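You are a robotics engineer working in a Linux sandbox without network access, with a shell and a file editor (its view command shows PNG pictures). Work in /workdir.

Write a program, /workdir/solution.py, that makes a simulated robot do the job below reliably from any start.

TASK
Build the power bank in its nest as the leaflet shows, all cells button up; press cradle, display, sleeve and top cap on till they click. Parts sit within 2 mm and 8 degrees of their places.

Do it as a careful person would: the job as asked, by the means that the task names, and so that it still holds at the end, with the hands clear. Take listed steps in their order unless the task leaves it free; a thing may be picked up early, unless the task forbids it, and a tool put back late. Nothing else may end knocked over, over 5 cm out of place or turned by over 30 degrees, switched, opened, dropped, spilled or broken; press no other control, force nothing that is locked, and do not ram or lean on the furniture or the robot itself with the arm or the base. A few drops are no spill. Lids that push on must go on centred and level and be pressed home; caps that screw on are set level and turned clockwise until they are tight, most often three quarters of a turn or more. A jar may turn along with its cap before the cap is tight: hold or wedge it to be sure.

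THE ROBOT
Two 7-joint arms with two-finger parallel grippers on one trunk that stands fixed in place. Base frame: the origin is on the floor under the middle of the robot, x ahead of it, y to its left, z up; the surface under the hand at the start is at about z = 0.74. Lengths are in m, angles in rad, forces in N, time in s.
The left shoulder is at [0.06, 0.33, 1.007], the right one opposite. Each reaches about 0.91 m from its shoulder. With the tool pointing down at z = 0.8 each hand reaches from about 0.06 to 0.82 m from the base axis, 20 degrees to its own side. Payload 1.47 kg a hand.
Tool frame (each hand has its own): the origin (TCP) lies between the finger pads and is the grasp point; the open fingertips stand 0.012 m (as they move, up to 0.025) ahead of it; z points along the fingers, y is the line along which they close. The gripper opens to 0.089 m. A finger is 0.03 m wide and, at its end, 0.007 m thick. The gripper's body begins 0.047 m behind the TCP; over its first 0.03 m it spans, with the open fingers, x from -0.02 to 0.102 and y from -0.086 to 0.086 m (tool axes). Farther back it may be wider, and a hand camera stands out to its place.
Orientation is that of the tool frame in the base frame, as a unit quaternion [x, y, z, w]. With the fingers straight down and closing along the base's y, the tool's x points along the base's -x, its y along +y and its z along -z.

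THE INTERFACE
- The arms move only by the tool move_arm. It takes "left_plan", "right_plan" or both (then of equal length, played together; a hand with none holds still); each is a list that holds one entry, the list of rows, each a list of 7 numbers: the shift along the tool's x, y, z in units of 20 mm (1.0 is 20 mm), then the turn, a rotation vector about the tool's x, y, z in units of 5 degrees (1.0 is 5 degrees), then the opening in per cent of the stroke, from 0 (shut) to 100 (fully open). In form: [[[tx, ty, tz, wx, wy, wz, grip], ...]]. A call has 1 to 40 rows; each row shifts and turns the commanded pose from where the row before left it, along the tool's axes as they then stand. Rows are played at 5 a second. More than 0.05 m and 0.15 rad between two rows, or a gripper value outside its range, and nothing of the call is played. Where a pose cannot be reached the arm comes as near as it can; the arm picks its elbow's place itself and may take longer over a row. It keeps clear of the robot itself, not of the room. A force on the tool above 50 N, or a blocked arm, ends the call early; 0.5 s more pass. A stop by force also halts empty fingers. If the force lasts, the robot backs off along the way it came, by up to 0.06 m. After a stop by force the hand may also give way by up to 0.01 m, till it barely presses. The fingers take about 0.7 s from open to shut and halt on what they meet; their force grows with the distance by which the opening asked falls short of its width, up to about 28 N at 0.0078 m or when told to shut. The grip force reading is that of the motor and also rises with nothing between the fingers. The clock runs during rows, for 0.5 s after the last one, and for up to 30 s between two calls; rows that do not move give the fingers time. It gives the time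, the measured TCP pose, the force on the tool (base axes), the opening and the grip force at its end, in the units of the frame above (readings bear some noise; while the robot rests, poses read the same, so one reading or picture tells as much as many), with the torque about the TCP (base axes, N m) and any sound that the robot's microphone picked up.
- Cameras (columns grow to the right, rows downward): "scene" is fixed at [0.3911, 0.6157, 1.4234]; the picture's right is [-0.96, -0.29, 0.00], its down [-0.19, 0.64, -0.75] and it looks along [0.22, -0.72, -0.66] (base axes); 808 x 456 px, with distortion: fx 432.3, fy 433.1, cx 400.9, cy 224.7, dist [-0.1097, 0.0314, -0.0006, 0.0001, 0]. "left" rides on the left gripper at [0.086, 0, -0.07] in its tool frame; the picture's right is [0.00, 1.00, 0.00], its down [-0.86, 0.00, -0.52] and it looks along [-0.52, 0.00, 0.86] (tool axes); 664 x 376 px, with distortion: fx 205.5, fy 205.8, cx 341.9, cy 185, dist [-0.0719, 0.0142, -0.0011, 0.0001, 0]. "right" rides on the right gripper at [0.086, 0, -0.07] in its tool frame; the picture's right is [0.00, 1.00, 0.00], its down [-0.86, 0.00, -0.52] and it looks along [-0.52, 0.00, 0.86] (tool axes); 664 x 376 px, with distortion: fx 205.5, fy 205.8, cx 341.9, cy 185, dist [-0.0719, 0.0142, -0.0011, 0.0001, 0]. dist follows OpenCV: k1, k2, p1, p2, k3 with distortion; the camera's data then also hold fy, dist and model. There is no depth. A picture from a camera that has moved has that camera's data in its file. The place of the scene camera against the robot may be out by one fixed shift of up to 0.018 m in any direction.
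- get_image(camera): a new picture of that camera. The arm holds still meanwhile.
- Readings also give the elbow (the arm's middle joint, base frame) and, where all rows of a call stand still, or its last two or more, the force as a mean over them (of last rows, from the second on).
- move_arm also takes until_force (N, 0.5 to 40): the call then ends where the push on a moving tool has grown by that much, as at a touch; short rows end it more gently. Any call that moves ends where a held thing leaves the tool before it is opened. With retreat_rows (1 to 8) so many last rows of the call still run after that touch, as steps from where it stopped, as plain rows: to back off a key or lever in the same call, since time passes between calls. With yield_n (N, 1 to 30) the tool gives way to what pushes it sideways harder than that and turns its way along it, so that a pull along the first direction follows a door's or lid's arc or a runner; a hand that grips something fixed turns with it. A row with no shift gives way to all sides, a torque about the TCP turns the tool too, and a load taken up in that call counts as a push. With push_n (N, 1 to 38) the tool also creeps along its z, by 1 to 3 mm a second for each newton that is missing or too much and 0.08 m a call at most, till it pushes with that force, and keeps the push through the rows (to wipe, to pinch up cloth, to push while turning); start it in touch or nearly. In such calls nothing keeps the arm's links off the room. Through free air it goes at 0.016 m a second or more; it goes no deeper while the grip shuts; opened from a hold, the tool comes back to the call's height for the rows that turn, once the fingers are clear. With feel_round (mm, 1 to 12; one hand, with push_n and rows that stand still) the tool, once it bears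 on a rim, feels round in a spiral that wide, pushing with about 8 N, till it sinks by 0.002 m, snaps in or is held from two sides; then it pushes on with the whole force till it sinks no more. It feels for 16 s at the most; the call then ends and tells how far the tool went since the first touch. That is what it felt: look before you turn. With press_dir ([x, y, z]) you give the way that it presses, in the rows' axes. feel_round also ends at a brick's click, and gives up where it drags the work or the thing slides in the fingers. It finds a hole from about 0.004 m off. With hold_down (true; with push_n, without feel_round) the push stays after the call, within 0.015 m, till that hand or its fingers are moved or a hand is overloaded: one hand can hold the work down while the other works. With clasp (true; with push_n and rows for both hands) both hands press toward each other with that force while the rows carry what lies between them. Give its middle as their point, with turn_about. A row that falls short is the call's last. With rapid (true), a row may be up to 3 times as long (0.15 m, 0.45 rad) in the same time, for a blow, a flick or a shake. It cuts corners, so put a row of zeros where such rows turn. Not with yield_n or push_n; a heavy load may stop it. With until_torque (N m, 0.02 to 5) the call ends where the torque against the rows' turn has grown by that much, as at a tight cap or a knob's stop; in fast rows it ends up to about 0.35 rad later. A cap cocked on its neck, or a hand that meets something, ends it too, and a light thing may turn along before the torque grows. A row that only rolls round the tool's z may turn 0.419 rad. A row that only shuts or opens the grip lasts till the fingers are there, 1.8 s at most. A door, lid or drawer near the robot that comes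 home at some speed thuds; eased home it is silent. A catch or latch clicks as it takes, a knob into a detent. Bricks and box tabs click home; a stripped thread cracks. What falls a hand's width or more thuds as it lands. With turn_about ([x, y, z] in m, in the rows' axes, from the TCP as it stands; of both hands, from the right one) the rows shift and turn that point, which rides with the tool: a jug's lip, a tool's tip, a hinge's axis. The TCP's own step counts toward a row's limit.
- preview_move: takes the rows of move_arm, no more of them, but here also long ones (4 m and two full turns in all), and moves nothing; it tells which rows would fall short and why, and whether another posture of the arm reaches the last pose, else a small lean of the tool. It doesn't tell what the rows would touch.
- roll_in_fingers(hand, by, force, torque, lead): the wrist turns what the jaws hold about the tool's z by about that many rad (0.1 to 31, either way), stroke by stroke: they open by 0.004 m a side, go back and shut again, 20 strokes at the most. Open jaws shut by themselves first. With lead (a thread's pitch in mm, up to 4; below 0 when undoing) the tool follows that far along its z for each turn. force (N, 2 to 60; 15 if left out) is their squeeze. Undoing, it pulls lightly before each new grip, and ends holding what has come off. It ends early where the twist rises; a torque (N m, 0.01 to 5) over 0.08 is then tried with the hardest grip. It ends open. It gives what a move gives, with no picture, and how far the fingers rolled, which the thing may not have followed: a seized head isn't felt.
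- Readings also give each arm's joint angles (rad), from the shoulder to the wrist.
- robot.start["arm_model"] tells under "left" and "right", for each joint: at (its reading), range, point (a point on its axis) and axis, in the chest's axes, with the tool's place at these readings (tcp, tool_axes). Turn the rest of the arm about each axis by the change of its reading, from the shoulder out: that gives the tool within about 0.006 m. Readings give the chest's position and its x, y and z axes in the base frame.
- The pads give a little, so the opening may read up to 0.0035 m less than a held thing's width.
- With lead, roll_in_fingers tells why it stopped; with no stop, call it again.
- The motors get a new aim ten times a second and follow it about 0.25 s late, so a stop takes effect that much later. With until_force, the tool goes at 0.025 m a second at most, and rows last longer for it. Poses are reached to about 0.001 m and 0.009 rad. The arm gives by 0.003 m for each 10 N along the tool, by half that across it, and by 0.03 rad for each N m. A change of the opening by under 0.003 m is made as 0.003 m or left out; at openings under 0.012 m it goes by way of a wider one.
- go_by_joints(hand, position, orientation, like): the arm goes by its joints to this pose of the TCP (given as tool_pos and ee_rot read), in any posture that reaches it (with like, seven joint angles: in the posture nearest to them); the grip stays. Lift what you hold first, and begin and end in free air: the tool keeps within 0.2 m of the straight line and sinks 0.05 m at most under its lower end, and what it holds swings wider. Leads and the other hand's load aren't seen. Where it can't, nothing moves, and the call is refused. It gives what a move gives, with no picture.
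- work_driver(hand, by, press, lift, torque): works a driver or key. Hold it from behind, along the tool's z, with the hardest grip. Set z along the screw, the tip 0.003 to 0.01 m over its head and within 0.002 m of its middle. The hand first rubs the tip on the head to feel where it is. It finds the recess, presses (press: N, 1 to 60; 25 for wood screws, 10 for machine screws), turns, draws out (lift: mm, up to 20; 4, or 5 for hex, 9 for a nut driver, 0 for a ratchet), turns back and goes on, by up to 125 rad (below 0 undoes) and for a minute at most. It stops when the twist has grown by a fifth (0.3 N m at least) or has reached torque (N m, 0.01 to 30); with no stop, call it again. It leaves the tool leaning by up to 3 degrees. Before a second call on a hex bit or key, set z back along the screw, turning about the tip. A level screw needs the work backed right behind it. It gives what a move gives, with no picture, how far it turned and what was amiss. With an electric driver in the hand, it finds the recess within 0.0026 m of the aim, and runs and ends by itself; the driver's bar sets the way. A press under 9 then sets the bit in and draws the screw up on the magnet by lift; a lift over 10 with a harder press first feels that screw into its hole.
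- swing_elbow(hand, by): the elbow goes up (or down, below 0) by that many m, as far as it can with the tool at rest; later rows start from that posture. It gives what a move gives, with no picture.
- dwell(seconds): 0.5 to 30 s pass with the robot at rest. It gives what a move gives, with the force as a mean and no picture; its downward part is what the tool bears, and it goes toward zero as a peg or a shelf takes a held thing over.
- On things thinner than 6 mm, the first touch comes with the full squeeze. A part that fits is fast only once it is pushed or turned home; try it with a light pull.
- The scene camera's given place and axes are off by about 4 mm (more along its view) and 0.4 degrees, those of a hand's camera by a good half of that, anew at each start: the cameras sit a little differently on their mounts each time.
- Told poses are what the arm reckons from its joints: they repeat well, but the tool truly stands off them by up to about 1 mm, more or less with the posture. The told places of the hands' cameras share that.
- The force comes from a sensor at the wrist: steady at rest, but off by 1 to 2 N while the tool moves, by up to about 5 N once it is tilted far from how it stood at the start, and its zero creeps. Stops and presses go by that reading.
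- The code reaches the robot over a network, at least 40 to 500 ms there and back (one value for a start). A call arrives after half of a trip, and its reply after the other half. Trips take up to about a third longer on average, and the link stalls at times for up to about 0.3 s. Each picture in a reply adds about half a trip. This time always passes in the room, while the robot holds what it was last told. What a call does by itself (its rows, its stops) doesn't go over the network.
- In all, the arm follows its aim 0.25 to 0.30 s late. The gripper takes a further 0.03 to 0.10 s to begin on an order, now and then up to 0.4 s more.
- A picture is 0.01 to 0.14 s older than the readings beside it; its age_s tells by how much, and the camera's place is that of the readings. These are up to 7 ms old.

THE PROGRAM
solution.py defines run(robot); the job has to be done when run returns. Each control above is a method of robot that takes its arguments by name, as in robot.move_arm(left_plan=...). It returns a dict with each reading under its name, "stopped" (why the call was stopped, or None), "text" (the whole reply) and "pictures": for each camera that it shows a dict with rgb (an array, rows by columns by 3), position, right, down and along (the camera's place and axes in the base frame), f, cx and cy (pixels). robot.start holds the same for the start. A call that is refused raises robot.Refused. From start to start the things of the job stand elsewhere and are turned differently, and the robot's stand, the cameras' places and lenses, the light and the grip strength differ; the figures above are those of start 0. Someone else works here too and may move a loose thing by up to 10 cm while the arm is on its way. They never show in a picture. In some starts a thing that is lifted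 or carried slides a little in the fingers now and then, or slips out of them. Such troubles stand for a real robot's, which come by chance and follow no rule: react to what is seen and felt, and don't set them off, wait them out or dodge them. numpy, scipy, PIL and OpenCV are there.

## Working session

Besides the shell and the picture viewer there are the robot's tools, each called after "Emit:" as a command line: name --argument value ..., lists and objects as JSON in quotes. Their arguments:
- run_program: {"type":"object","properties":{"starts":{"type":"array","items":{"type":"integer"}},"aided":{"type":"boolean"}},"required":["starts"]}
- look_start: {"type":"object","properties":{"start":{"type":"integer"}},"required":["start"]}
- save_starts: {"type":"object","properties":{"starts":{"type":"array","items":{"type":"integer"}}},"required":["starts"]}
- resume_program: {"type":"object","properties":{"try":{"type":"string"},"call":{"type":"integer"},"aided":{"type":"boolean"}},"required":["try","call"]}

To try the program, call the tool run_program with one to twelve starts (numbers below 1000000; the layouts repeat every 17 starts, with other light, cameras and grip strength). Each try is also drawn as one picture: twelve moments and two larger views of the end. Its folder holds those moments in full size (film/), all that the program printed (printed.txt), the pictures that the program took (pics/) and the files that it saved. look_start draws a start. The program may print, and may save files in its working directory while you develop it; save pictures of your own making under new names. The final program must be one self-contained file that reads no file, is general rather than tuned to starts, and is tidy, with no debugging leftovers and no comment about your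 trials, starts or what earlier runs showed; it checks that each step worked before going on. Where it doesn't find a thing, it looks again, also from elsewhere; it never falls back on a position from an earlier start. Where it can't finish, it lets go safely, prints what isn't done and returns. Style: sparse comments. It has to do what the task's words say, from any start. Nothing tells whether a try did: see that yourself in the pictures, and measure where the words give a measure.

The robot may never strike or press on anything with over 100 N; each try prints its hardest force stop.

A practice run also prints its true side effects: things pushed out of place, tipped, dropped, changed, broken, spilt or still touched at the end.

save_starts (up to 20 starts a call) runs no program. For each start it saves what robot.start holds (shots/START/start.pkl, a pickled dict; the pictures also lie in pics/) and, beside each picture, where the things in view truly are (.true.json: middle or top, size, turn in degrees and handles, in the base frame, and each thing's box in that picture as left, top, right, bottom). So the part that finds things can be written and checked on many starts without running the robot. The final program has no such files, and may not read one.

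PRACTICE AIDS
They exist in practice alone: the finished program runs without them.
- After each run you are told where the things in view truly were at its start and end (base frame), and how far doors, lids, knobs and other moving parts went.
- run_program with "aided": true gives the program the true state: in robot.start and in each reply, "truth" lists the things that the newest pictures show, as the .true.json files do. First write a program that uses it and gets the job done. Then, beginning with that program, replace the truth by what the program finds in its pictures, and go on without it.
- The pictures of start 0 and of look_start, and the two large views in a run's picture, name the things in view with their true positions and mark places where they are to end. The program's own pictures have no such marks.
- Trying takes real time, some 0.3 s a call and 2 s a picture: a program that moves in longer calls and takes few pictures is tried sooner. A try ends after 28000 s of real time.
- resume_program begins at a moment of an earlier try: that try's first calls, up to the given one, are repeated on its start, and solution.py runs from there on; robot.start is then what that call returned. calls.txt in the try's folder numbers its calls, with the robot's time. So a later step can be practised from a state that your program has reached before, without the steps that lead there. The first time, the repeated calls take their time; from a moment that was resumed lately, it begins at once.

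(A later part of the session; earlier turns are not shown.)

```bash
cd /workdir && sed -n 310,600p src/h_build.py
```

```text
        tool = thing.T @ grasp.hold
        if arm.move(tool, stride=0.004, until_force=5):
            arm.trim(tool[2, 3])
        if not self.grip(thing, grasp):
            self.bench.failed.append(tool)
            arm.go(away, jaws=grasp.opening)
            raise Trouble(f'the {kind.name} was missed')
        if arm.force[2] > 2.5 or arm.move(raised(arm.aim, 0.008), stride=0.004, until_force=5 + 2 * thing.stuck):
            return True
        log('STUCK', arm.force)
        thing.stuck += 1
        arm.move(tool)
        self.release(arm, grasp.opening - grasp.width)
        return False

    def release(self, arm, gap):
        thing, arm.load = arm.load, None
        thing.T = arm.T @ arm.held
        away = backed_off(arm.aim, arm.opening + gap, thing.kind, thing.T)
        arm.go(away, self.clear_of_all(arm, away), jaws=arm.opening + gap, stride=0.02)

    def set_down(self, arm, goal):
        thing = arm.load
        self.travel(arm, goal @ inv(arm.held))
        self.check_load(arm, arm.look())
        tool = goal @ inv(arm.held)
        arm.go(self.clear_of_all(arm, tool), raised(tool, 0.015))
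        arm.move(raised(tool, -0.004), stride=1.2 * MM, until_force=2)
        log('set down', offsets(inv(tool) @ arm.T)[:3], arm.force)
        self.release(arm, 0.011)
        thing.T = goal

    def hand_over(self, first, second):
        """Passes a thing from one hand to the other."""
        giver, taker, thing = first.arm, second.arm, first.arm.load
        self.travel(giver, first.goal @ inv(giver.held))
        self.check_load(giver, giver.look())
        self.parked.discard(taker)
        self.fly(taker, thing.T @ second.hold @ STANDOFF, second.opening)
        pictures, pads = [], giver.T @ shift(z=tip_ahead(giver.opening) - 4 * MM)
        for back in (0.05, 0):
            pictures.append(taker.look())
            pictures[-1].hand = np.concatenate([pictures[-1].hand, hand_quads(giver.T, giver.opening)])
            match = self.observe(thing, pictures, (2, 1.5, 2, 1.5, 4, 1.5), pivot=pads)
            log('offered', round(float(match.score), 2), offsets(inv(thing.T @ second.hold) @ match.T @ second.hold), taker.force)
            if match.score > 0.5 * thing.kind.good:
                thing.T = match.T
            tool = thing.T @ second.hold
            if back:
                taker.go(tool @ shift(z=-back))
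        taken = taker.move(tool, stride=0.004, until_force=5) and self.grip(thing, second)
        log('taken', taken, taker.stopped, taker.force)
        empty = giver if taken else taker
        empty.load = None
        empty.go(empty.aim @ shift(z=-0.09), jaws=(first if taken else second).opening, stride=0.015)
        if not taken:
            raise Trouble(f'the {thing.kind.name} was missed')
        match = self.observe(thing, [taker.look()], (0.7, 0.25, 0.7, 1, 2, 0.5), [taker.T @ taker.held], taker.T)
        log('received', round(float(match.score), 2), offsets(inv(taker.T) @ match.T @ inv(taker.held)))
        taker.take(thing, inv(taker.T) @ match.T)

    def put_aside(self):
        for arm in [arm for arm in self.arms if arm.load]:
            planner, hold = Planner(self.bench, [arm], arm.load, arm.T @ arm.held), inv(arm.held)
            hanging = (arm.T if tilt_of(arm.T) > 125 else spin('y', 180)) @ arm.held
            places = planner.free_stands() + planner.free_places(levelled(pose(R=hanging[:3, :3]), 60))
            costs = [min(planner.strain(arm, T, hold), 100) + 20 * (i >= len(planner.free_stands()))
                     + min(planner.crowding(raised(T, 4 * MM), hold, arm.width + 0.006, MM), 50)
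                     for i, T in enumerate(places)]
            self.set_down(arm, places[np.argmin(costs)])

    def lower(self, arm, step, home):
        """Lowers the part to its place, feeling for the way at a rim; tells how many mm it stayed above it."""
        def height(T):
            return (T[2, 3] - home[2, 3]) / MM

        points, end = Planner(self.bench, self.arms, arm.load).points, -4
        if step.kind is CELL:
            end = next((h for h in range(2, step.drop)
                        if clearance(raised(home, h * MM), arm.opening + 0.004, points) > 1.5 * MM), step.drop)
        for _ in step.rims:
            heights = [height(arm.aim)]
            while heights[-1] > end:
                near = any(-4 < heights[-1] - rim < 5 for rim in (*step.rims, 0))
                heights.append(max(end, heights[-1] - (1.3 if near else 4.5)))
            arm.move(*(raised(home, h * MM) for h in heights), until_force=3)
            log('lower', (arm.T[:3, 3] - home[:3, 3]) / MM, arm.force)
            before = height(arm.T)
            if before < step.seated or self.clicked and step.kind in CLICKING:
                break
            arm.feel()
            log('FEEL', (arm.T[:3, 3] - home[:3, 3]) / MM, arm.force, arm.stopped[28:70])
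            if height(arm.T) < step.seated + 0.3 or height(arm.T) > before - 1.5:
                break
            home = raised(arm.aim, -height(arm.aim) * MM)
        return height(arm.T)

    def insert(self, arm, step, turn):
        """Brings the held part into its place, or so near to it that it can be pressed in."""
        def home():
            return self.seat(step) @ turn @ inv(arm.held)

        kind, start = step.kind, (step.rims[0] + 4) * MM
        for tries, (x, y) in enumerate([(0, 0)] + circle(0, 0, 0.8 * MM, 3)):
            top = np.r_[self.seat(step)[:2, 3], max(thing.top[2] for thing in self.stack)]
            self.hover(arm, home(), top, 0.14)
            picture = arm.look()
            self.check_load(arm, picture)
            self.track(step, [picture])
            above = self.clear_of_all(arm, raised(home(), start))
            arm.go(above, above, raised(home(), start))
            self.check_load(arm, arm.look())
            aim = shift(x, y) @ home()
            height = self.lower(arm, step, aim)
            astray = norm((arm.T - aim)[:2, 3]) > 3 * MM and kind not in (CELL, BAR, SLEEVE)
            if height < (4 if kind is BAR else step.seated + (2 if tries == 3 else 0.3)) and not astray:
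                if kind in CLICKING and height < step.seated + 0.3 and not self.clicked:
                    arm.push(19 if kind is SLEEVE else 36, aim[2, 3] - 3 * MM)
                return
            arm.go(raised(arm.aim, 3 * MM), raised(aim, (height + 3) * MM), raised(aim, start), stride=0.004)
        raise Trouble(f'the {kind.name} does not go in')

    def across(self, arm, point):
        """The pose at this point that has the fingers down and closing across the power bank."""
        return downward(point, yaw_of(self.stack[-1].T) + 90 + 90 * arm.side)

    def press(self, arm, step, thing):
        """Presses a part home with the fingertips, rubbing it in if it lies on a rim; tells whether it got there."""
        kind = step.kind
        height = {PLATE: 0.0031, SPACER: 0.0104}.get(kind, kind.size[2])
        tool = self.across(arm, np.r_[thing.top[:2], self.seat(step)[2, 3] + height + tip_ahead(0)])
        self.travel(arm, tool, 0.0)
        arm.move(raised(tool, -0.004), stride=2 * MM, until_force=3)
        log('TOUCH', (arm.T[:3, 3] - tool[:3, 3]) / MM, arm.force)

        def gap():
            return (arm.T[2, 3] - tool[2, 3]) / MM

        if (step.seated + 0.3 if kind in CLICKING else 1.3) < gap() < step.rims[-1] + 2:
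            arm.feel()
            log('RUB', (arm.T[:3, 3] - tool[:3, 3]) / MM, arm.force, arm.stopped[28:70])
        if kind in CLICKING:
            if -1.5 < gap() < step.seated + 1 and not self.clicked:
                arm.push(38, tool[2, 3] - 3 * MM)
            return self.clicked
        if kind in (CELL, SPACER) and 1.3 < gap() < step.seated + 3:
            arm.push(20, tool[2, 3])
        return abs(gap()) < 1.3

    def press_sleeve(self, arm, step, sleeve):
        """Presses with the roots of the fingers. The sleeve latches only one way up and looks the same both ways,
        so without a click it is drawn off again as a thing that stands on its head."""
        sleeve.T = self.seat(step)
        tool = self.across(arm, sleeve.top - 0.038 * UP)
        self.travel(arm, tool, 0.058)
        arm.go(tool, stride=0.005, until_force=5)
        arm.move(jaws=0.038)
        gripped = abs(arm.opening - SLEEVE.size[1]) < 2 * MM
        if gripped:
            arm.push(38, tool[2, 3] - 6 * MM)
        arm.go(tool, raised(tool, 0.041), jaws=0.054, stride=0.012)
        if gripped and not self.clicked:
            arm.move(jaws=0.038)
            log('REGRIP', round(arm.opening / MM, 1), arm.force)
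            sleeve.T = SLEEVE.turned(sleeve.T, spin('y', 180))
            arm.take(sleeve, inv(arm.T) @ sleeve.T)
        arm.go(raised(tool, 0.126), stride=0.004 if arm.load else 0.02)
        return self.clicked

    # ---- the steps

    def route(self, step, thing):
        """The grasps that bring a part to its place or else to a better place, and whether it is the former."""
        goals = [self.seat(step) @ spin('z', yaw) for yaw in range(0, 360, step.kind.period or 45)]
        planner, drop = Planner(self.bench, self.arms, thing), step.drop * MM
        if any(arm.load for arm in self.arms):
            return planner.relay(goals, drop), True
        direct = planner.best(goals, drop) if tilt_of(thing.T) < 50 else []
        if cost_of(direct) < 10:
            return direct, True
        places = planner.free_stands() or planner.free_places(np.eye(4))
        detour = planner.best(places)
        then = detour and Planner(self.bench, self.arms, thing, detour[0].goal).best(goals, drop)
        if direct and cost_of(direct) < cost_of(then) + 6:
            return direct, True
        if then and (direct or cost_of(detour) < 22):
            return detour, False
        long = step.kind in (CELL, SLEEVE)
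        relay = planner.relay(goals, drop) if long else planner.relay(places[:24:2] if places[4:] else places)
        return (relay, long) if cost_of(relay) < cost_of(detour) + cost_of(then) else (detour, False)

    def plan(self, step):
        """The handiest part for this step, with its route."""
        def awkward(thing):
            distance = norm((thing.middle - self.nest.middle)[:2])
            return thing.stuck, distance < 0.04 and tilt_of(thing.T) < 5, tilt_of(thing.T) > 20 and distance > 0.07, distance

        for thing in sorted(self.loose(step.kind), key=awkward):
            grasps, direct = self.route(step, thing)
            if grasps:
                return thing, grasps, direct
        raise Trouble(f'the {step.kind.name} ' + ('cannot be taken hold of' if self.loose(step.kind) else 'is not to be seen'))

    def finish(self, arm, step, thing):
        """Checks a part that was let go at its place and presses it if need be; tells whether it is home."""
        kind = step.kind
        done = self.clicked if kind in CLICKING else self.inspect(arm, step, thing)
        seat = self.seat(step)
        error = offsets(inv(seat) @ thing.T) * (1, 1, 0, 0, 0, 1) * (done and kind in (PLATE, SPACER, BAR, BOARD))
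        if not done and kind not in (BOARD, BUTTON) and norm(thing.middle[:2] - seat[:2, 3]) < 3.5 * MM:
            done = (self.press_sleeve if kind is SLEEVE else self.press)(arm, step, thing)
        if done:
            thing.T = seat @ twist(error * UNITS)
            self.stack.append(thing)
        return done

    def advance(self, step):
        """One go at a step; tells whether the part is in its place by now."""
        for thing in self.loose(step.kind):
            error = inv(self.seat(step)) @ thing.T
            askew = max(tilt_of(error), abs(wrap(yaw_of(error), step.kind.period or 1)))
            if norm(error[:2, 3]) < 3.5 * MM and askew < 6 and error[2, 3] < (step.seated + 2) * MM:
                arm = min(self.arms, key=lambda arm: arm in self.parked)
                self.hover(arm, self.across(arm, thing.top), thing.top, 0.13)
                if self.finish(arm, step, thing):
                    return True
        thing, grasps, direct = self.plan(step)
        first, arm, goal = grasps[0], grasps[-1].arm, grasps[-1].goal
        turn = inv(self.seat(step)) @ goal
        for grasp, T in zip(grasps, (thing.T, goal)): log('grasp', grasp.arm.hand, 'direct' if direct else 'STAGE', round(grasp.cost, 1), grasp.hold[:3, 3] / MM, round(180 - tilt_of(T @ grasp.hold)), round(grasp.width / MM))
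        if not first.arm.load:
            pictures = self.sight(thing, first)
            if not pictures or not self.pick(thing, first, pictures):
                return False
        if len(grasps) > 1:
            self.hand_over(*grasps)
        if not direct:
            self.set_down(arm, goal)
            return False
        self.insert(arm, step, turn)
        self.release(arm, 0.004)
        done = self.finish(arm, step, thing)
        if not done and step.kind is not SLEEVE:
            raise Trouble(f'the {step.kind.name} is not home')
        return done

    def build(self):
        """Works through the steps, looking over the table again after each mishap."""
        mishaps, goes, in_doubt = 0, 0, False
        while len(self.stack) <= len(STEPS) and mishaps < 8 and goes < 24:
            goes += 1
            try:
                if not self.stack:
                    self.get_ready()
                step = STEPS[len(self.stack) - 1]
                if in_doubt:
                    self.review(step)
                in_doubt = False
                log.save(self)
                if self.advance(step):
                    mishaps = goes = self.arms[0].clicks = self.arms[1].clicks = 0
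            except Trouble as trouble:
                print(f'{trouble}; looking again')
                log('TROUBLE', trouble)
                mishaps, in_doubt = mishaps + 1, True


def run(robot):
    builder = Builder(robot)
    for action in (builder.build, builder.put_aside, *(functools.partial(builder.park, arm) for arm in builder.arms)):
        try:
            action()
        except Exception as error:
            log.trace()
            print(f'stopped: {error!r}')
    left = [step.kind.name for step in STEPS[max(len(builder.stack) - 1, 0):]]
    print('not done: ' + ', '.join(left) if left else 'the power bank is built')
```

```bash
cd /workdir && cat src/e_arm.py && cat dev/fall3.py dev/fall.py && cat dev/st.py
```

```text
# ---------------------------------------------------------------- one arm

CAMERA = shift(0.086, 0, -0.07) @ spin('y', -31.13) @ spin('z', 90)


class Chain:
    """An arm's kinematics, solved with the elbow straight above the line from shoulder to wrist."""

    def __init__(self, start, hand):
        model = start['arm_model'][hand]
        chest = pose(start['chest position'], np.array(start['chest axes']).T)
        self.zero, self.limits = np.array(model['at']), np.array(model['range'])
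        self.points = apply(chest, model['point'])
        self.axes = np.array([unit(chest[:3, :3] @ axis) for axis in model['axis']])
        self.tool = chest @ pose(model['tcp'], np.array(model['tool_axes']).T)
        self.shoulder = self.points[0]

    def forward(self, joints):
        turns = Rotation.from_rotvec(self.axes * (joints - self.zero)[:, None]).as_matrix()
        T, points, axes = np.eye(4), [], []
        for turn, point, axis in zip(turns, self.points, self.axes):
            points.append(T[:3, :3] @ point + T[:3, 3])
            axes.append(T[:3, :3] @ axis)
            T = T @ pose(point - turn @ point, turn)
        return T @ self.tool, np.array(points), np.array(axes)

    def solve(self, T, stretch=0.0):
        """Joint angles for this tool pose, or None if it is not comfortably in reach."""
        wrist = T[:3, 3] - 0.247 * T[:3, 2] - self.shoulder
        if not 0.2 < norm(wrist) < 0.725 + stretch:
            return None
        joints = np.array([np.arctan2(wrist[1], wrist[0]) * np.sign(self.axes[0, 2]), 0.2, 0, 1.9, 0, 1.1, 0])
        now, _, axes = self.forward(joints)
        joints[6] = np.radians(yaw_of(inv(now) @ T)) * np.sign(axes[6] @ now[:3, 2])
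        free = [0, 1, 3, 4, 5, 6]
        for _ in range(30):
            now, points, axes = self.forward(joints)
            error = np.r_[T[:3, 3] - now[:3, 3], 0.3 * rotvec(T @ inv(now))]
            if norm(error) < 2e-4:
                joints[6] = wrap(joints[6], 2 * np.pi)
                room = min(*(joints - self.limits[:, 0]), *(self.limits[:, 1] - joints), 2.4 - abs(joints[4]),
                           joints[5] + 0.05, 10 * (0.66 - norm(points[5] - self.shoulder)))
                return joints if room > 0.2 - 10 * stretch else None
            jacobian = np.vstack([np.cross(axes, now[:3, 3] - points).T, 0.3 * axes.T])[:, free]
            step = jacobian.T @ np.linalg.solve(jacobian @ jacobian.T + 5e-5 * np.eye(6), error)
            joints[free] += step * min(1, 0.5 / np.abs(step).max())
        return None

    def within_reach(self, T):
        inward = unit((self.shoulder - T[:3, 3]) * (1, 1, 0))
        nearer = (pose(inward * way) @ T for way in np.arange(0, 0.1, 0.01))
        return next((pulled for pulled in nearer if self.solve(raised(pulled, 0.01)) is not None), T)


class Arm:
    """`aim` is the pose that the robot was last told, `load` the thing in the hand, `held` its pose there
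    (`taken` at first) and `bias` what makes this arm's readings agree with the other's."""

    def __init__(self, robot, hand):
        self.robot, self.hand = robot, hand
        self.side = 1 if hand == 'left' else -1
        self.chain = Chain(robot.start, hand)
        self.mount, self.bias = CAMERA, np.zeros(3)
        self.clicks, self.load, self.held, self.taken, self.width = 0, None, None, None, 0.0
        self.read(robot.start)
        self.aim, self.jaws = self.T.copy(), min(self.opening, STROKE)

    def read(self, reply):
        hand = self.hand
        self.T = pose(self.bias + reply[hand + '_tool_pos'], Rotation.from_quat(reply[hand + '_ee_rot']).as_matrix())
        self.joints = np.array(reply[hand + '_joint angles'])
        self.force = np.array(reply[hand + '_contact_force'])
        self.opening = reply[hand + '_opening']
        self.stopped = reply['stopped'] or ''
        self.clicks += len(re.findall('click|snap', reply['text']))

    def rebase(self, offset):
        self.bias, self.T, self.aim = self.bias + offset, pose(offset) @ self.T, pose(offset) @ self.aim

    def take(self, thing, held):
        self.load, self.held, self.taken, self.width = thing, held, held, self.opening

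    def check_hold(self):
        if self.load and ('left the tool' in self.stopped or self.opening < max(0.4 * self.width, self.width - 0.006)):
            thing, self.load = self.load, None
            thing.T, thing.lost = self.T @ self.held, True
            raise Trouble(f'the {thing.kind.name} slipped out of the fingers')

    def play(self, poses, **options):
        """One call of move_arm through these poses; gives those that are left after a stop."""
        poses = [self.aim] + poses
        steps = [inv(a) @ b for a, b in zip(poses, poses[1:])]
        rows = [[*(s[:3, 3] / 0.02).tolist(), *(rotvec(s) / np.radians(5)).tolist(), 100 * self.jaws / STROKE]
                for s in steps]
        try:
            self.read(self.robot.move_arm(**{self.hand + '_plan': [np.round(rows, 6).tolist()]}, **options))
        except self.robot.Refused as refusal:
            raise Trouble(f'a move was refused: {refusal}') from None
        row = re.search(r'row (\d+)', self.stopped)
        row = min(int(row[1]), len(rows)) if row else len(rows)
        self.aim, way = poses[row].copy(), poses[row][:3, 3] - poses[row - 1][:3, 3]
        if "row's line" in self.stopped:
            self.aim[:3, 3] += way * (way @ (self.T[:3, 3] - self.aim[:3, 3])) / (way @ way + 1e-14)
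        lag = offsets(inv(self.aim) @ self.T)
        adrift = max(norm(lag[:3]) / 5, norm(lag[3:]) / 1.7) * (norm(self.force) < 2)
        if adrift > 3 and not options:
            self.stopped = self.stopped or 'a pose is out of reach'
        if adrift > 1 or 'push_n' in options or self.stopped and "row's line" not in self.stopped:
            self.aim = self.T.copy()
        self.check_hold()
        return poses[row:]

    def move(self, *stations, jaws=None, stride=0.03, **options):
        """Sets the jaws, then goes straight from station to station; tells whether it got there."""
        poses = []
        if jaws is not None:
            self.jaws, poses = float(np.clip(jaws, 0, STROKE)), [self.aim] * 2
        for start, end in zip((self.aim, *stations), stations):
            way, turn = end[:3, 3] - start[:3, 3], rotvec(inv(start) @ end)
            n = max(1, int(np.ceil(max(norm(way) / stride, norm(turn) / 0.12) - 1e-6)))
            poses += [pose(way * i / n) @ start @ twist(np.r_[0, 0, 0, turn * i / n]) for i in range(1, n + 1)]
        rest = self.play(poses[:40], **options) + poses[40:]
        if 'left the tool' in self.stopped or poses[40:] and not self.stopped:
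            return self.move(*rest, stride=stride, **options)
        return not self.stopped

    def go(self, *stations, **options):
        if not self.move(*stations, **options):
            raise Trouble(f'the {self.hand} arm was stopped: {self.stopped}')

    def by_joints(self, T, joints, splits=2):
        """Goes by the joints; a way that the robot refuses is tried in two halves."""
        try:
            self.read(self.robot.go_by_joints(hand=self.hand, position=(T[:3, 3] - self.bias).tolist(),
                                              orientation=Rotation.from_matrix(T[:3, :3]).as_quat().tolist(),
                                              like=joints.tolist()))
        except self.robot.Refused:
            if not splits:
                return self.go(T)
            halfway = (self.joints + joints) / 2
            between = self.chain.forward(halfway)[0]
            self.by_joints(raised(between, max(0, min(T[2, 3], self.T[2, 3]) - between[2, 3])), halfway, splits - 1)
            return self.by_joints(T, joints, splits - 1)
        self.aim = T.copy() if norm(T[:3, 3] - self.T[:3, 3]) < 3 * MM and not self.stopped else self.T.copy()
        self.check_hold()
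        if self.stopped and 'left the tool' not in self.stopped:
            raise Trouble(f'the {self.hand} arm was stopped: {self.stopped}')

    def trim(self, height):
        """Corrects the small error with which a height was reached."""
        for _ in range(3):
            if 0.3 * MM < abs(height - self.T[2, 3]) < 2 * MM:
                self.move(raised(self.aim, 0.7 * (height - self.T[2, 3])))

    def feel(self):
        self.play([self.aim] * 2, push_n=4, feel_round=2.5, press_dir=(-self.aim[2, :3]).tolist())

    def push(self, force, floor):
        """Presses down till a click, this force or this height, leaning against the way in which the arm gives."""
        clicks, idle = self.clicks, self.force.clip(-0.5, 0.5)
        out = unit((self.T[:3, 3] - self.chain.shoulder) * (1, 1, 0))
        lean = Rotation.from_rotvec(-0.004 * np.cross(out, UP)).as_matrix()
        for _ in range(12):
            way = -4 * (UP + 0.3 * out) + 0.25 * (self.force - idle) * (1, 1, 0)
            self.move(pose(self.aim[:3, 3] + way * MM, lean @ self.aim[:3, :3]))
            log('  push', (self.T[:3, 3] - (0, 0, floor)) / MM, round(180 - tilt_of(self.T), 1), self.force, self.clicks - clicks, self.stopped)
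            if self.stopped or self.clicks > clicks or self.force[2] > force or self.T[2, 3] < floor:
                break
        self.move(self.T, stride=0.012)

    def look(self):
        data = self.robot.get_image(camera=self.hand)['pictures'][self.hand]
        axes = Rotation.from_matrix(np.array([data['right'], data['down'], data['along']]).T).as_matrix()
        return Picture(data, pose(self.T[:3, 3], axes @ CAMERA[:3, :3].T), self.mount, self.opening)
import sys; sys.path.insert(0,'/workdir/dev')
from fall2 import *
def cases(s):
    B,P,truth=prepared(s); b=B.bench; found=[Thing(KN[n],T) for n,T in pickle.load(open('/workdir/dev/fall0/fall%d.pkl'%s,'rb'))]
    found=[u for u in found if u.kind in (NEST,BASE,RACK,SLEEVE,CAP) or any(t['kind'] is u.kind and norm(u.middle-t['centre'])<.012 for t in truth)]
    for t in [t for t in truth if t['moved']]:
        b.things=[u for u in found if u.kind is not t['kind'] or norm(u.middle-t['centre'])>.012]
        yield B,P,t
def one(s):
    out=[]; T0=time.time(); n=0
    for B,P,t in cases(s):
        k,b=t['kind'],B.bench; t0=time.time(); LINES.append('-- %s %s %d'%(k.name,t['centre'],t['tilt'])); u=b.likeliest(k,P[:8],[]); n+=1
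        if not u or not agree(t,u): out.append('%s t%d'%(k.name.split()[-1],t['tilt'])+(' %s t%d'%(((u.middle-t['centre'])*1e3).round().astype(int),tilt_of(u.T)) if u else ' none'))
    print(s,n,'%.0fs each:'%((time.time()-T0)/n),'; '.join(out),flush=True); open('/tmp/fall%d.txt'%s,'w').write('\n'.join(LINES)); LINES.clear()
if __name__=='__main__':
    import multiprocessing as mp
    with mp.Pool(2) as p: p.map(one,list(map(int,sys.argv[1:])) or S29,1)
import sys; sys.path.insert(0,'/workdir/dev')
from tr import *
S29=[34,35,36,37,38,39,40,41,42,43,45,47]
def pic(n,s,x):
    arm=next(a for a in arms if a.hand==x[1]); x[2]['rgb']=cv2.imread(x[2]['file'])[:,:,::-1]
    p=rawpic((x[0],x[1],x[2],pose(arm.bias)@x[3],x[4]),arm.mount); del x[2]['rgb']; p.call,p.truth,p.file=x[0],x[4]['truth'],x[2]['file']; return p
def fallen(s,n=29):
    a,b,c=states(n,s); B0=state(n,s,a); B=state(n,s,c); P=[pic(n,s,x) for x in allshots(n,s) if x[0]>b]
    truth=[t for t in truthof(P) if t['name'] in NM]
    for t in truth: t['kind']=NM[t['name']]; t['moved']=all(norm(u.middle-t['centre'])>.004 for u in B0.bench.all(t['kind']))
    return B0,B,P,truth
if __name__=='__main__':
    R=collections.defaultdict(list)
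    for s in S29:
        B0,B,P,truth=fallen(s)
        for t in truth:
            if t['moved']: R[t['kind'].name].append('%d:%d/%d'%(s,t['tilt'],t['foot_top_z'][0]*1e3-700))
        if s==34: print(truth[0])
    for k,v in R.items(): print(k,*v)
def prepared(s,n=29):
    B0,B,P,truth=fallen(s,n); b=B.bench; b.at_first=B0.bench.things; b.first_pictures=[pic(n,s,x) for x in allshots(n,s)[:8]]
    return B,P,truth
import sys; sys.path.insert(0,'/workdir/dev')
from slips import *
class A:
    def __init__(s,h): s.hand=h; s.side=1 if h=='left' else -1; s.chain=Chain(pickle.load(open('/workdir/shots/0/start.pkl','rb')),h); s.load=None
arms=[A('left'),A('right')]
def state(n,s,i):
    d=pickle.load(open(rundir(n,s)+'/state%d.pkl'%i,'rb')); b=Bench.__new__(Bench); b.failed=[]; vars(b).update(d['bench']); b.leaflet=Thing(LEAFLET,b.leaflet)
    def thing(x):
        t=Thing(KN[x['kind']],x['T']); vars(t).update(dict(x,kind=t.kind)); return t
    b.things,b.decoys=[thing(x) for x in b.things],[thing(x) for x in b.decoys]
    b.stands=[Thing(STANDS[KN[x[0]]],x[1]) for x in b.stands if isinstance(x,tuple)]
    B=Builder.__new__(Builder); B.arms,B.bench,B.stack,B.parked=arms,b,[b.things[k] for k in d['stack']],set(); B.nest,=b.all(NEST)
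    for a,x in zip(arms,d['arms']): vars(a).update({k:v for k,v in x.items() if k!='chain'})
    return B
def desc(t): return '%s %s yaw %.0f tilt %.0f'%(t.kind.name,(t.middle/MM).round(1),yaw_of(t.T),tilt_of(t.T))
@functools.cache
def allshots(n,s):
    d=rundir(n,s); L=read(d); fs=sorted(glob.glob(d+'/pics/*.png'),key=lambda f:int(os.path.basename(f).split('_')[0]))
    k=sum(1 for x in L if x[1]=='get_image'); fs=fs[len(fs)-k:]; out=[]; last=L[0][3]
    for c,name,kw,r in L:
        if name!='get_image': last=r
        else:
            h=kw['camera']; p=dict(r['pictures'][h],file=fs[len(out)]); out.append((c,h,p,toolof(last,h),dict(last,truth=r.get('truth',[]))))
    return out
@functools.cache
def mounts(n,s):
    M={}
    for l in open(rundir(n,s)+'/quiet.txt'):
        if 'calibrate' in l: M[l.split()[3]]=twist(np.array(l[l.index('[')+1:l.index(']')].split(),float)*UNITS)@CAMERA
    return M
def load(n,s,x):
    x[2]['rgb']=cv2.imread(x[2]['file'])[:,:,::-1]; p=rawpic(x,mounts(n,s)[x[1]]); del x[2]['rgb']; p.call,p.truth,p.file=x[0],x[4]['truth'],x[2]['file']; return p
def picat(n,s,c): return load(n,s,next(x for x in allshots(n,s) if x[0]==c))
def surveys(n,s):
    """lists of the calls of the first-round surveys"""
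    c=[x[0] for x in allshots(n,s) if any(norm((x[3][0,3]-a,abs(x[3][1,3])-b))<.012 for a,b,_ in OUTLOOKS[0]) and x[3][2,3]>.91]
    return [c[i:i+8] for i in range(0,len(c)-7,8)]
def truthof(ps):
    out=[]
    for p in ps:
        out+=[t for t in p.truth if not any(u['name']==t['name'] and norm(np.subtract(u['centre'],t['centre']))<.008 for u in out)]
    return out
```

```bash
cd /workdir && cat /tmp/fall34.txt /tmp/fall37.txt /tmp/fall40.txt 2>/dev/null | cut -c1-150 | head -150
```

```text
-- contact plate [0.568, 0.061, 0.754] 9
  likely contact plate 0.99 0.67 [567.431  61.377 753.934] 10 8
  likely contact plate 0.99 0.67 [567.428  61.39  753.942] 10 8
  likely contact plate 0.9 0.75 [621.583 -43.08  747.732] 180 4
  likely contact plate 0.88 0.67 [567.429  61.391 753.944] 10 1
-- cell [0.626, -0.137, 0.755] 90
  likely cell 0.9 0.57 [ 626.338 -137.799  755.071] 90 8
-- cell [0.597, -0.207, 0.755] 90
  likely cell 0.87 0.09 [ 608.769 -196.873  778.651] 0 8
  likely cell 0.86 0.6 [ 597.822 -205.809  755.1  ] 90 4
-- cell [0.661, -0.182, 0.755] 90
  likely cell 0.96 0.55 [ 659.786 -182.088  755.089] 90 8
  likely cell 0.88 0.55 [ 659.79  -182.087  755.083] 90 4
  likely cell 0.87 0.55 [ 659.779 -182.086  755.089] 90 6
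  likely cell 0.81 0.55 [ 659.783 -182.081  755.087] 90 4
-- spacer [0.71, 0.058, 0.756] 0
  likely spacer 0.94 0.76 [709.572  58.119 755.742] 0 12
  likely spacer 0.93 0.76 [709.585  58.103 755.744] 0 8
  likely spacer 0.85 0.13 [622.162 -41.474 755.843] 0 8
  likely spacer 0.75 0.26 [718.155  60.822 765.193] 96 2
-- contact bar [0.519, 0.196, 0.75] 0
  likely contact bar 0.97 0.75 [518.739 195.978 749.667] 0 8
-- contact bar [0.579, 0.175, 0.755] 8
  likely contact bar 0.98 0.75 [578.653 174.824 754.543] 9 8
-- charging board [0.669, 0.015, 0.761] 2
  likely charging board 0.91 0.2 [897.074 -73.347 758.353] 90 12
  likely charging board 0.81 0.5 [668.946  14.948 760.605] 2 8
  likely charging board 0.81 0.5 [668.919  14.978 760.624] 2 8
  likely charging board 0.73 0.48 [669.474  14.876 760.955] 2 2
  likely charging board 0.73 0.14 [680.759  16.398 784.67 ] 90 12
-- button [0.78, 0.174, 0.751] 90
  likely button 0.79 0.56 [780.543 174.296 748.326] 179 8
  likely button 0.77 0.69 [578.437 209.285 754.313] 84 8
  likely button 0.73 0.52 [779.456 174.34  752.056] 93 1
  likely button 0.72 0.52 [779.448 174.26  751.884] 87 1
-- cradle [0.633, 0.085, 0.76] 0
  likely cradle 0.97 0.69 [632.78   84.678 759.948] 180 12
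  likely cradle 0.95 0.69 [632.767  84.688 759.942] 180 8
  likely cradle 0.79 0.48 [641.469 103.189 790.21 ] 88 12
  likely cradle 0.77 0.48 [620.146  78.929 767.089] 90 1
  likely cradle 0.76 0.49 [646.203  49.869 791.492] 109 12
  likely cradle 0.72 0.45 [648.217  72.938 767.091] 90 1
-- display [0.626, 0.276, 0.751] 0
  likely display 0.99 0.56 [625.799 276.27  750.744] 0 12-- contact plate [0.521, 0.044, 0.757] 16
  likely contact plate 0.98 0.79 [ 311.074 -256.586  768.34 ] 92 8
-- cell [0.591, -0.212, 0.755] 90
  likely cell 0.98 0.52 [ 591.462 -211.885  755.047] 90 8
  likely cell 0.96 0.5 [ 592.456 -212.937  755.032] 90 8
  likely cell 0.96 0.38 [ 607.269 -222.115  780.718] 157 8
  likely cell 0.95 0.47 [ 597.94  -209.769  772.227] 58 8
  likely cell 0.81 0.52 [ 591.384 -211.797  755.055] 90 6
  likely cell 0.8 0.52 [ 591.429 -211.872  755.057] 90 6
  likely cell 0.79 0.51 [ 591.456 -211.903  755.05 ] 90 6
  likely cell 0.77 0.52 [ 591.398 -211.829  755.057] 90 6
-- cell [0.661, -0.091, 0.755] 90
  likely cell 0.88 0.6 [659.939 -90.974 754.873] 90 4
-- cell [0.57, -0.209, 0.767] 113
  likely cell 0.84 0.61 [ 570.939 -208.288  767.49 ] 66 8
-- spacer [0.649, 0.061, 0.756] 0
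  likely spacer 0.99 0.84 [648.766  61.641 755.653] 0 8
-- contact bar [0.495, 0.214, 0.75] 0
  likely contact bar 0.95 0.7 [495.19  214.458 749.709] 0 8
  likely contact bar 0.94 0.7 [495.188 214.471 749.707] 0 8
  likely contact bar 0.72 0.53 [506.768  45.329 749.751] 180 8
  likely contact bar 0.65 0.23 [511.625 192.809 749.745] 180 4
-- contact bar [0.536, 0.16, 0.754] 7
  likely contact bar 0.98 0.78 [535.735 160.409 754.393] 6 8
-- charging board [0.599, 0.175, 0.757] 9
  likely charging board 0.89 0.53 [599.312 175.595 757.249] 8 4
  likely charging board 0.87 0.53 [599.199 175.593 757.089] 8 8
  likely charging board 0.85 0.32 [599.753 177.356 747.261] 172 12
  likely charging board 0.85 0.53 [599.181 175.584 757.126] 8 8
  likely charging board 0.85 0.53 [599.217 175.58  757.032] 8 2
-- cradle [0.651, -0.06, 0.762] 3
  likely cradle 0.97 0.48 [657.396 -53.812 769.375] 100 8
  likely cradle 0.97 0.71 [651.14  -60.126 761.818] 3 1
-- display [0.761, 0.291, 0.747] 90
  likely display 1.0 0.56 [527.099  64.55  755.466] 91 12
-- sleeve [0.293, -0.219, 0.763] 90
  likely sleeve 0.95 0.72 [ 293.316 -218.151  763.069] 90 12-- contact plate [0.563, 0.101, 0.759] 10
  likely contact plate 0.95 0.69 [562.95  101.307 758.65 ] 10 12
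  likely contact plate 0.92 0.69 [562.959 101.297 758.657] 10 4
  likely contact plate 0.91 0.1 [374.507 122.328 759.438] 90 12
  likely contact plate 0.79 0.07 [463.384  42.797 765.431] 90 8
  likely contact plate 0.77 0.18 [736.569  55.775 762.931] 86 4
-- cell [0.643, -0.007, 0.755] 90
  likely cell 0.9 0.54 [642.809  -6.165 755.229] 90 4
  likely cell 0.86 0.54 [642.926  -6.154 755.236] 90 4
  likely cell 0.82 0.54 [641.359  -6.607 755.234] 90 4
  likely cell 0.81 0.78 [714.905  64.111 778.821] 0 4
  likely cell 0.78 0.3 [646.732   3.214 755.333] 90 4
  likely cell 0.74 0.54 [641.244  -6.616 755.238] 90 4
  likely cell 0.73 0.54 [642.929  -6.136 755.235] 90 4
  likely cell 0.71 0.45 [629.798 -12.624 778.912] 0 6
-- cell [0.592, -0.09, 0.755] 90
  likely cell 0.95 0.47 [592.652 -90.164 757.942] 88 4
  likely cell 0.94 0.47 [592.722 -89.127 757.798] 89 8
  likely cell 0.92 0.47 [592.41  -89.805 757.602] 87 8
  likely cell 0.88 0.47 [592.509 -90.056 757.423] 88 4
  likely cell 0.87 0.48 [592.682 -92.441 757.16 ] 91 4
  likely cell 0.79 0.53 [592.396 -89.012 755.377] 90 4
-- cell [0.721, 0.042, 0.755] 90
  likely cell 0.84 0.52 [719.789  41.687 755.025] 90 4
  likely cell 0.81 0.51 [727.326  45.566 755.088] 90 8
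  likely cell 0.81 0.51 [727.241  45.498 755.104] 90 4
  likely cell 0.75 0.53 [721.597  42.456 755.289] 90 6
  likely cell 0.71 0.52 [721.728  42.557 755.295] 90 6
  likely cell 0.71 0.53 [721.672  42.501 755.272] 90 6
-- cell [0.515, -0.011, 0.755] 90
  likely cell 0.89 0.56 [514.151 -10.337 755.364] 90 4
-- spacer [0.633, 0.124, 0.758] 6
  likely spacer 0.99 0.76 [632.708 124.506 757.375] 6 12
  likely spacer 0.95 0.76 [632.709 124.509 757.368] 6 12
  likely spacer 0.94 0.59 [400.905 122.755 749.464] 174 8
  likely spacer 0.84 0.42 [641.497 130.086 756.108] 180 1
  likely spacer 0.78 0.25 [575.958 104.828 767.121] 90 8
  likely spacer 0.78 0.18 [569.841 102.053 756.057] 180 1
  likely spacer 0.69 0.38 [641.073 125.393 767.15 ] 90 2
-- contact bar [0.543, 0.187, 0.75] 0
  likely contact bar 0.95 0.79 [542.311 187.315 750.035] 0 8
-- contact bar [0.508, 0.297, 0.749] 124
  likely contact bar 0.83 0.54 [550.46   98.778 750.054] 0 8
  likely contact bar 0.8 0.54 [550.814 101.238 753.195] 5 8
  likely contact bar 0.74 0.62 [507.33  297.265 748.891] 125 8
  likely contact bar 0.57 0.36 [566.314 156.385 748.621] 3 4
  likely contact bar 0.53 0.54 [533.993 308.24  739.393] 121 8
-- charging board [0.547, 0.271, 0.756] 13
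  likely charging board 0.85 0.49 [546.545 271.151 755.49 ] 13 8
  likely charging board 0.84 0.5 [546.544 271.161 755.498] 13 8
  likely charging board 0.82 0.49 [546.546 271.179 755.444] 13 2
  likely charging board 0.64 0.49 [546.553 271.162 755.498] 13 4
  likely charging board 0.61 0.08 [558.945 243.097 752.109] 180 4
-- button [0.749, 0.121, 0.745] 180
  likely button 0.81 0.63 [748.98  121.407 745.249] 180 8
  likely button 0.67 0.46 [506.494 296.867 748.402] 88 8
  likely button 0.61 0.45 [506.635 295.117 748.817] 84 8
-- cradle [0.583, 0.185, 0.76] 0
  likely cradle 0.93 0.7 [582.582 185.212 760.593] 0 8
-- display [0.618, 0.245, 0.751] 0
  likely display 1.0 0.58 [372.789 107.358 747.147] 90 12
```

```bash
cd /workdir && sed -n 1,110p src/d_vision.py && cat dev/sub.py && ls runs | tail -30 && du -sh runs && df -h /workdir | tail -1
```

```text
# ---------------------------------------------------------------- matching shapes to pictures

GAMMA = 2.2
FINE = 3  # rendered samples along a pixel's side
VIVID = (2 * np.eye(3) - 1 / 3).astype(np.float32)  # hue counts twice as much as brightness


def blur(image, sigma):
    return cv2.GaussianBlur(image, (0, 0), sigma).reshape(image.shape)


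def grow(mask, pixels):
    return cv2.dilate(mask.astype(np.uint8), cv2.getStructuringElement(cv2.MORPH_ELLIPSE, (2 * pixels + 1,) * 2)) > 0


def rasterize(quads, focal, cx, cy, width, height):
    """Index of the nearest quad (or -1) and its inverse depth per pixel; quads are in the camera's frame."""
    normal = np.cross(quads[:, 2] - quads[:, 0], quads[:, 3] - quads[:, 1])
    offset = (normal * quads[:, 0]).sum(1)
    shown = np.flatnonzero((offset < -1e-13) & (quads[:, :, 2].min(1) > 0.01))
    quads, plane = quads[shown], normal[shown] / offset[shown, None]
    u = quads[..., 0] / quads[..., 2] * focal + cx
    v = quads[..., 1] / quads[..., 2] * focal + cy
    top = np.ceil(v.min(1)).clip(0, height).astype(int)
    count = np.ceil(v.max(1)).clip(0, height).astype(int) - top
    face = np.repeat(np.arange(len(shown)), count)
    row = np.arange(count.sum()) + np.repeat(top - np.cumsum(count) + count, count)
    u0, v0, u1, v1 = u[face], v[face], np.roll(u, 1, 1)[face], np.roll(v, 1, 1)[face]
    cut = (v0 <= row[:, None]) != (v1 <= row[:, None])
    x = u0 + (row[:, None] - v0) * (u1 - u0) / np.where(cut, v1 - v0, 1)
    left = np.ceil(np.where(cut, x, np.inf).min(1).clip(0, width)).astype(int)
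    length = (np.ceil(np.where(cut, x, -np.inf).max(1).clip(0, width)).astype(int) - left).clip(0)
    plane = plane[face] * 2.0 ** 30
    slope = (plane[:, 0] / focal).astype(np.int64) << 16
    first = (plane[:, 0] * (left - cx) / focal + plane[:, 1] * (row - cy) / focal + plane[:, 2]).astype(np.int64)
    start = np.cumsum(length) - length
    run = np.arange(length.sum())
    keys = np.repeat((first << 16) + shown[face] + 1 - slope * start, length) + np.repeat(slope, length) * run
    nearest = np.zeros(width * height, np.int64)
    np.maximum.at(nearest, run + np.repeat(row * width + left - start, length), keys)
    nearest = nearest.reshape(height, width)
    return (nearest & 0xFFFF).astype(np.int32) - 1, nearest.astype(np.float32) * 2.0 ** -46


def hand_quads(tool, opening):
    return apply(tool, Shape(finger_faces(opening) + linkage_faces(opening)).quads)


class Picture:
    """A hand camera's picture; `frame` is the camera's pose and `hand` the gripper's faces in the room."""

    def __init__(self, data, tool, mount, opening):
        self.light = 255 * (np.asarray(data['rgb'], np.float32) / 255) ** GAMMA
        self.focal = np.array([data['f'], data.get('fy', data['f'])])
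        self.centre = np.array([data['cx'], data['cy']]) - 0.5
        self.dist = data.get('dist', np.zeros(5))
        self.tool, self.frame, self.opening = tool, tool @ mount, opening
        self.hand = hand_quads(tool, opening)

    def pixels(self, rays):
        depth = np.maximum(rays[..., 2], 1e-6)
        x, y = rays[..., 0] / depth, rays[..., 1] / depth
        k1, k2, p1, p2, k3 = self.dist
        r2 = np.minimum(x * x + y * y, 20)
        gain = 1 + r2 * (k1 + r2 * (k2 + r2 * k3))
        bent = np.stack([x * gain + 2 * p1 * x * y + p2 * (r2 + 2 * x * x),
                         y * gain + 2 * p2 * x * y + p1 * (r2 + 2 * y * y)], -1)
        return np.where(r2[..., None] < 20, bent * self.focal + self.centre, -9).astype(np.float32)

    def sample(self, rays, image):
        """Colours along these rays of the camera's frame, and which of them lie in the picture."""
        pixels = self.pixels(rays)
        inside = cv2.remap(np.ones(image.shape[:2], np.uint8), pixels, None, cv2.INTER_NEAREST) > 0
        return cv2.remap(image, pixels, None, cv2.INTER_CUBIC, borderMode=cv2.BORDER_REPLICATE), inside


class Window:
    """An undistorted cut-out of a picture around a shape."""

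    def __init__(self, picture, shape, T, zoom=1.0, margin=10, cover=None):
        corners = apply(inv(picture.frame) @ T, shape.corners)
        ahead = unit(corners.mean(0))
        across = unit(np.cross([0.12, 1, 0], ahead))
        self.turn = pose(R=np.array([across, np.cross(ahead, across), ahead]).T)
        self.picture = picture
        self.focal = picture.focal[0] * zoom / max(ahead[2], 0.6)
        corners = corners @ self.turn[:3, :3]
        spots = (corners[:, :2] / np.maximum(corners[:, 2:], 0.01)).clip(-1.2, 1.2) * self.focal
        self.cx, self.cy = margin - spots.min(0)
        self.width, self.height = (np.ptp(spots, axis=0) + 2 * margin + 1).astype(int)
        x, y = np.meshgrid(np.arange(self.width) - self.cx, np.arange(self.height) - self.cy)
        rays = np.dstack([x, y, np.full(x.shape, self.focal)]) @ self.turn[:3, :3].T
        source = picture.light if zoom >= 1 else blur(picture.light, 0.55 * np.sqrt(zoom ** -2 - 1))
        self.image, self.valid = picture.sample(rays, source)
        self.view = inv(picture.frame @ self.turn)
        self.cover = self.draw(picture.hand if cover is None else np.concatenate([picture.hand, cover]), 1)[1]

    def draw(self, quads, fine):
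        return rasterize(apply(self.view, quads), self.focal * fine, (self.cx + 0.5) * fine - 0.5,
                         (self.cy + 0.5) * fine - 0.5, self.width * fine, self.height * fine)

    def render(self, shape, T):
        """Shade of each fine sample (the last is the background), its inverse depth, and the pixels in plain view."""
        index, near = self.draw(apply(T, shape.quads), FINE)
        body = near[FINE // 2::FINE, FINE // 2::FINE]
        body = np.where(body > 0, body, cv2.dilate(np.ascontiguousarray(body), np.ones((13, 13))))
        hidden = self.cover > body * (1 + 1.5 * MM * body)
        return np.r_[shape.group, len(shape.shades)].astype(np.int32)[index], near, self.valid & ~grow(hidden, 2)
def sub(f,a,b,n=1):
    f='/workdir/'+f if '/' in f else __import__('glob').glob('/workdir/src/'+f+'_*.py')[0]
    s=open(f).read(); assert a in s,(f,a); open(f,'w').write(s.replace(a,b,n))
def between(f,a,b,new):
    f='/workdir/'+f if '/' in f else __import__('glob').glob('/workdir/src/'+f+'_*.py')[0]
    s=open(f).read(); i=s.index(a); j=s.index(b,i) if b else len(s); open(f,'w').write(s[:i]+new+s[j:])
022_start10
023_start15
024_start5
025_start17
025_start18
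025_start19
025_start20
025_start21
025_start23
025_start24
025_start25
025_start26
025_start28
025_start31
025_start33
026_start0
027_start18
028_start18
029_start34
029_start35
029_start36
029_start37
029_start38
029_start39
029_start40
029_start41
029_start42
029_start43
029_start45
029_start47
2.6G	runs
/dev/vda        252G  4.1G   78G   5% /
```

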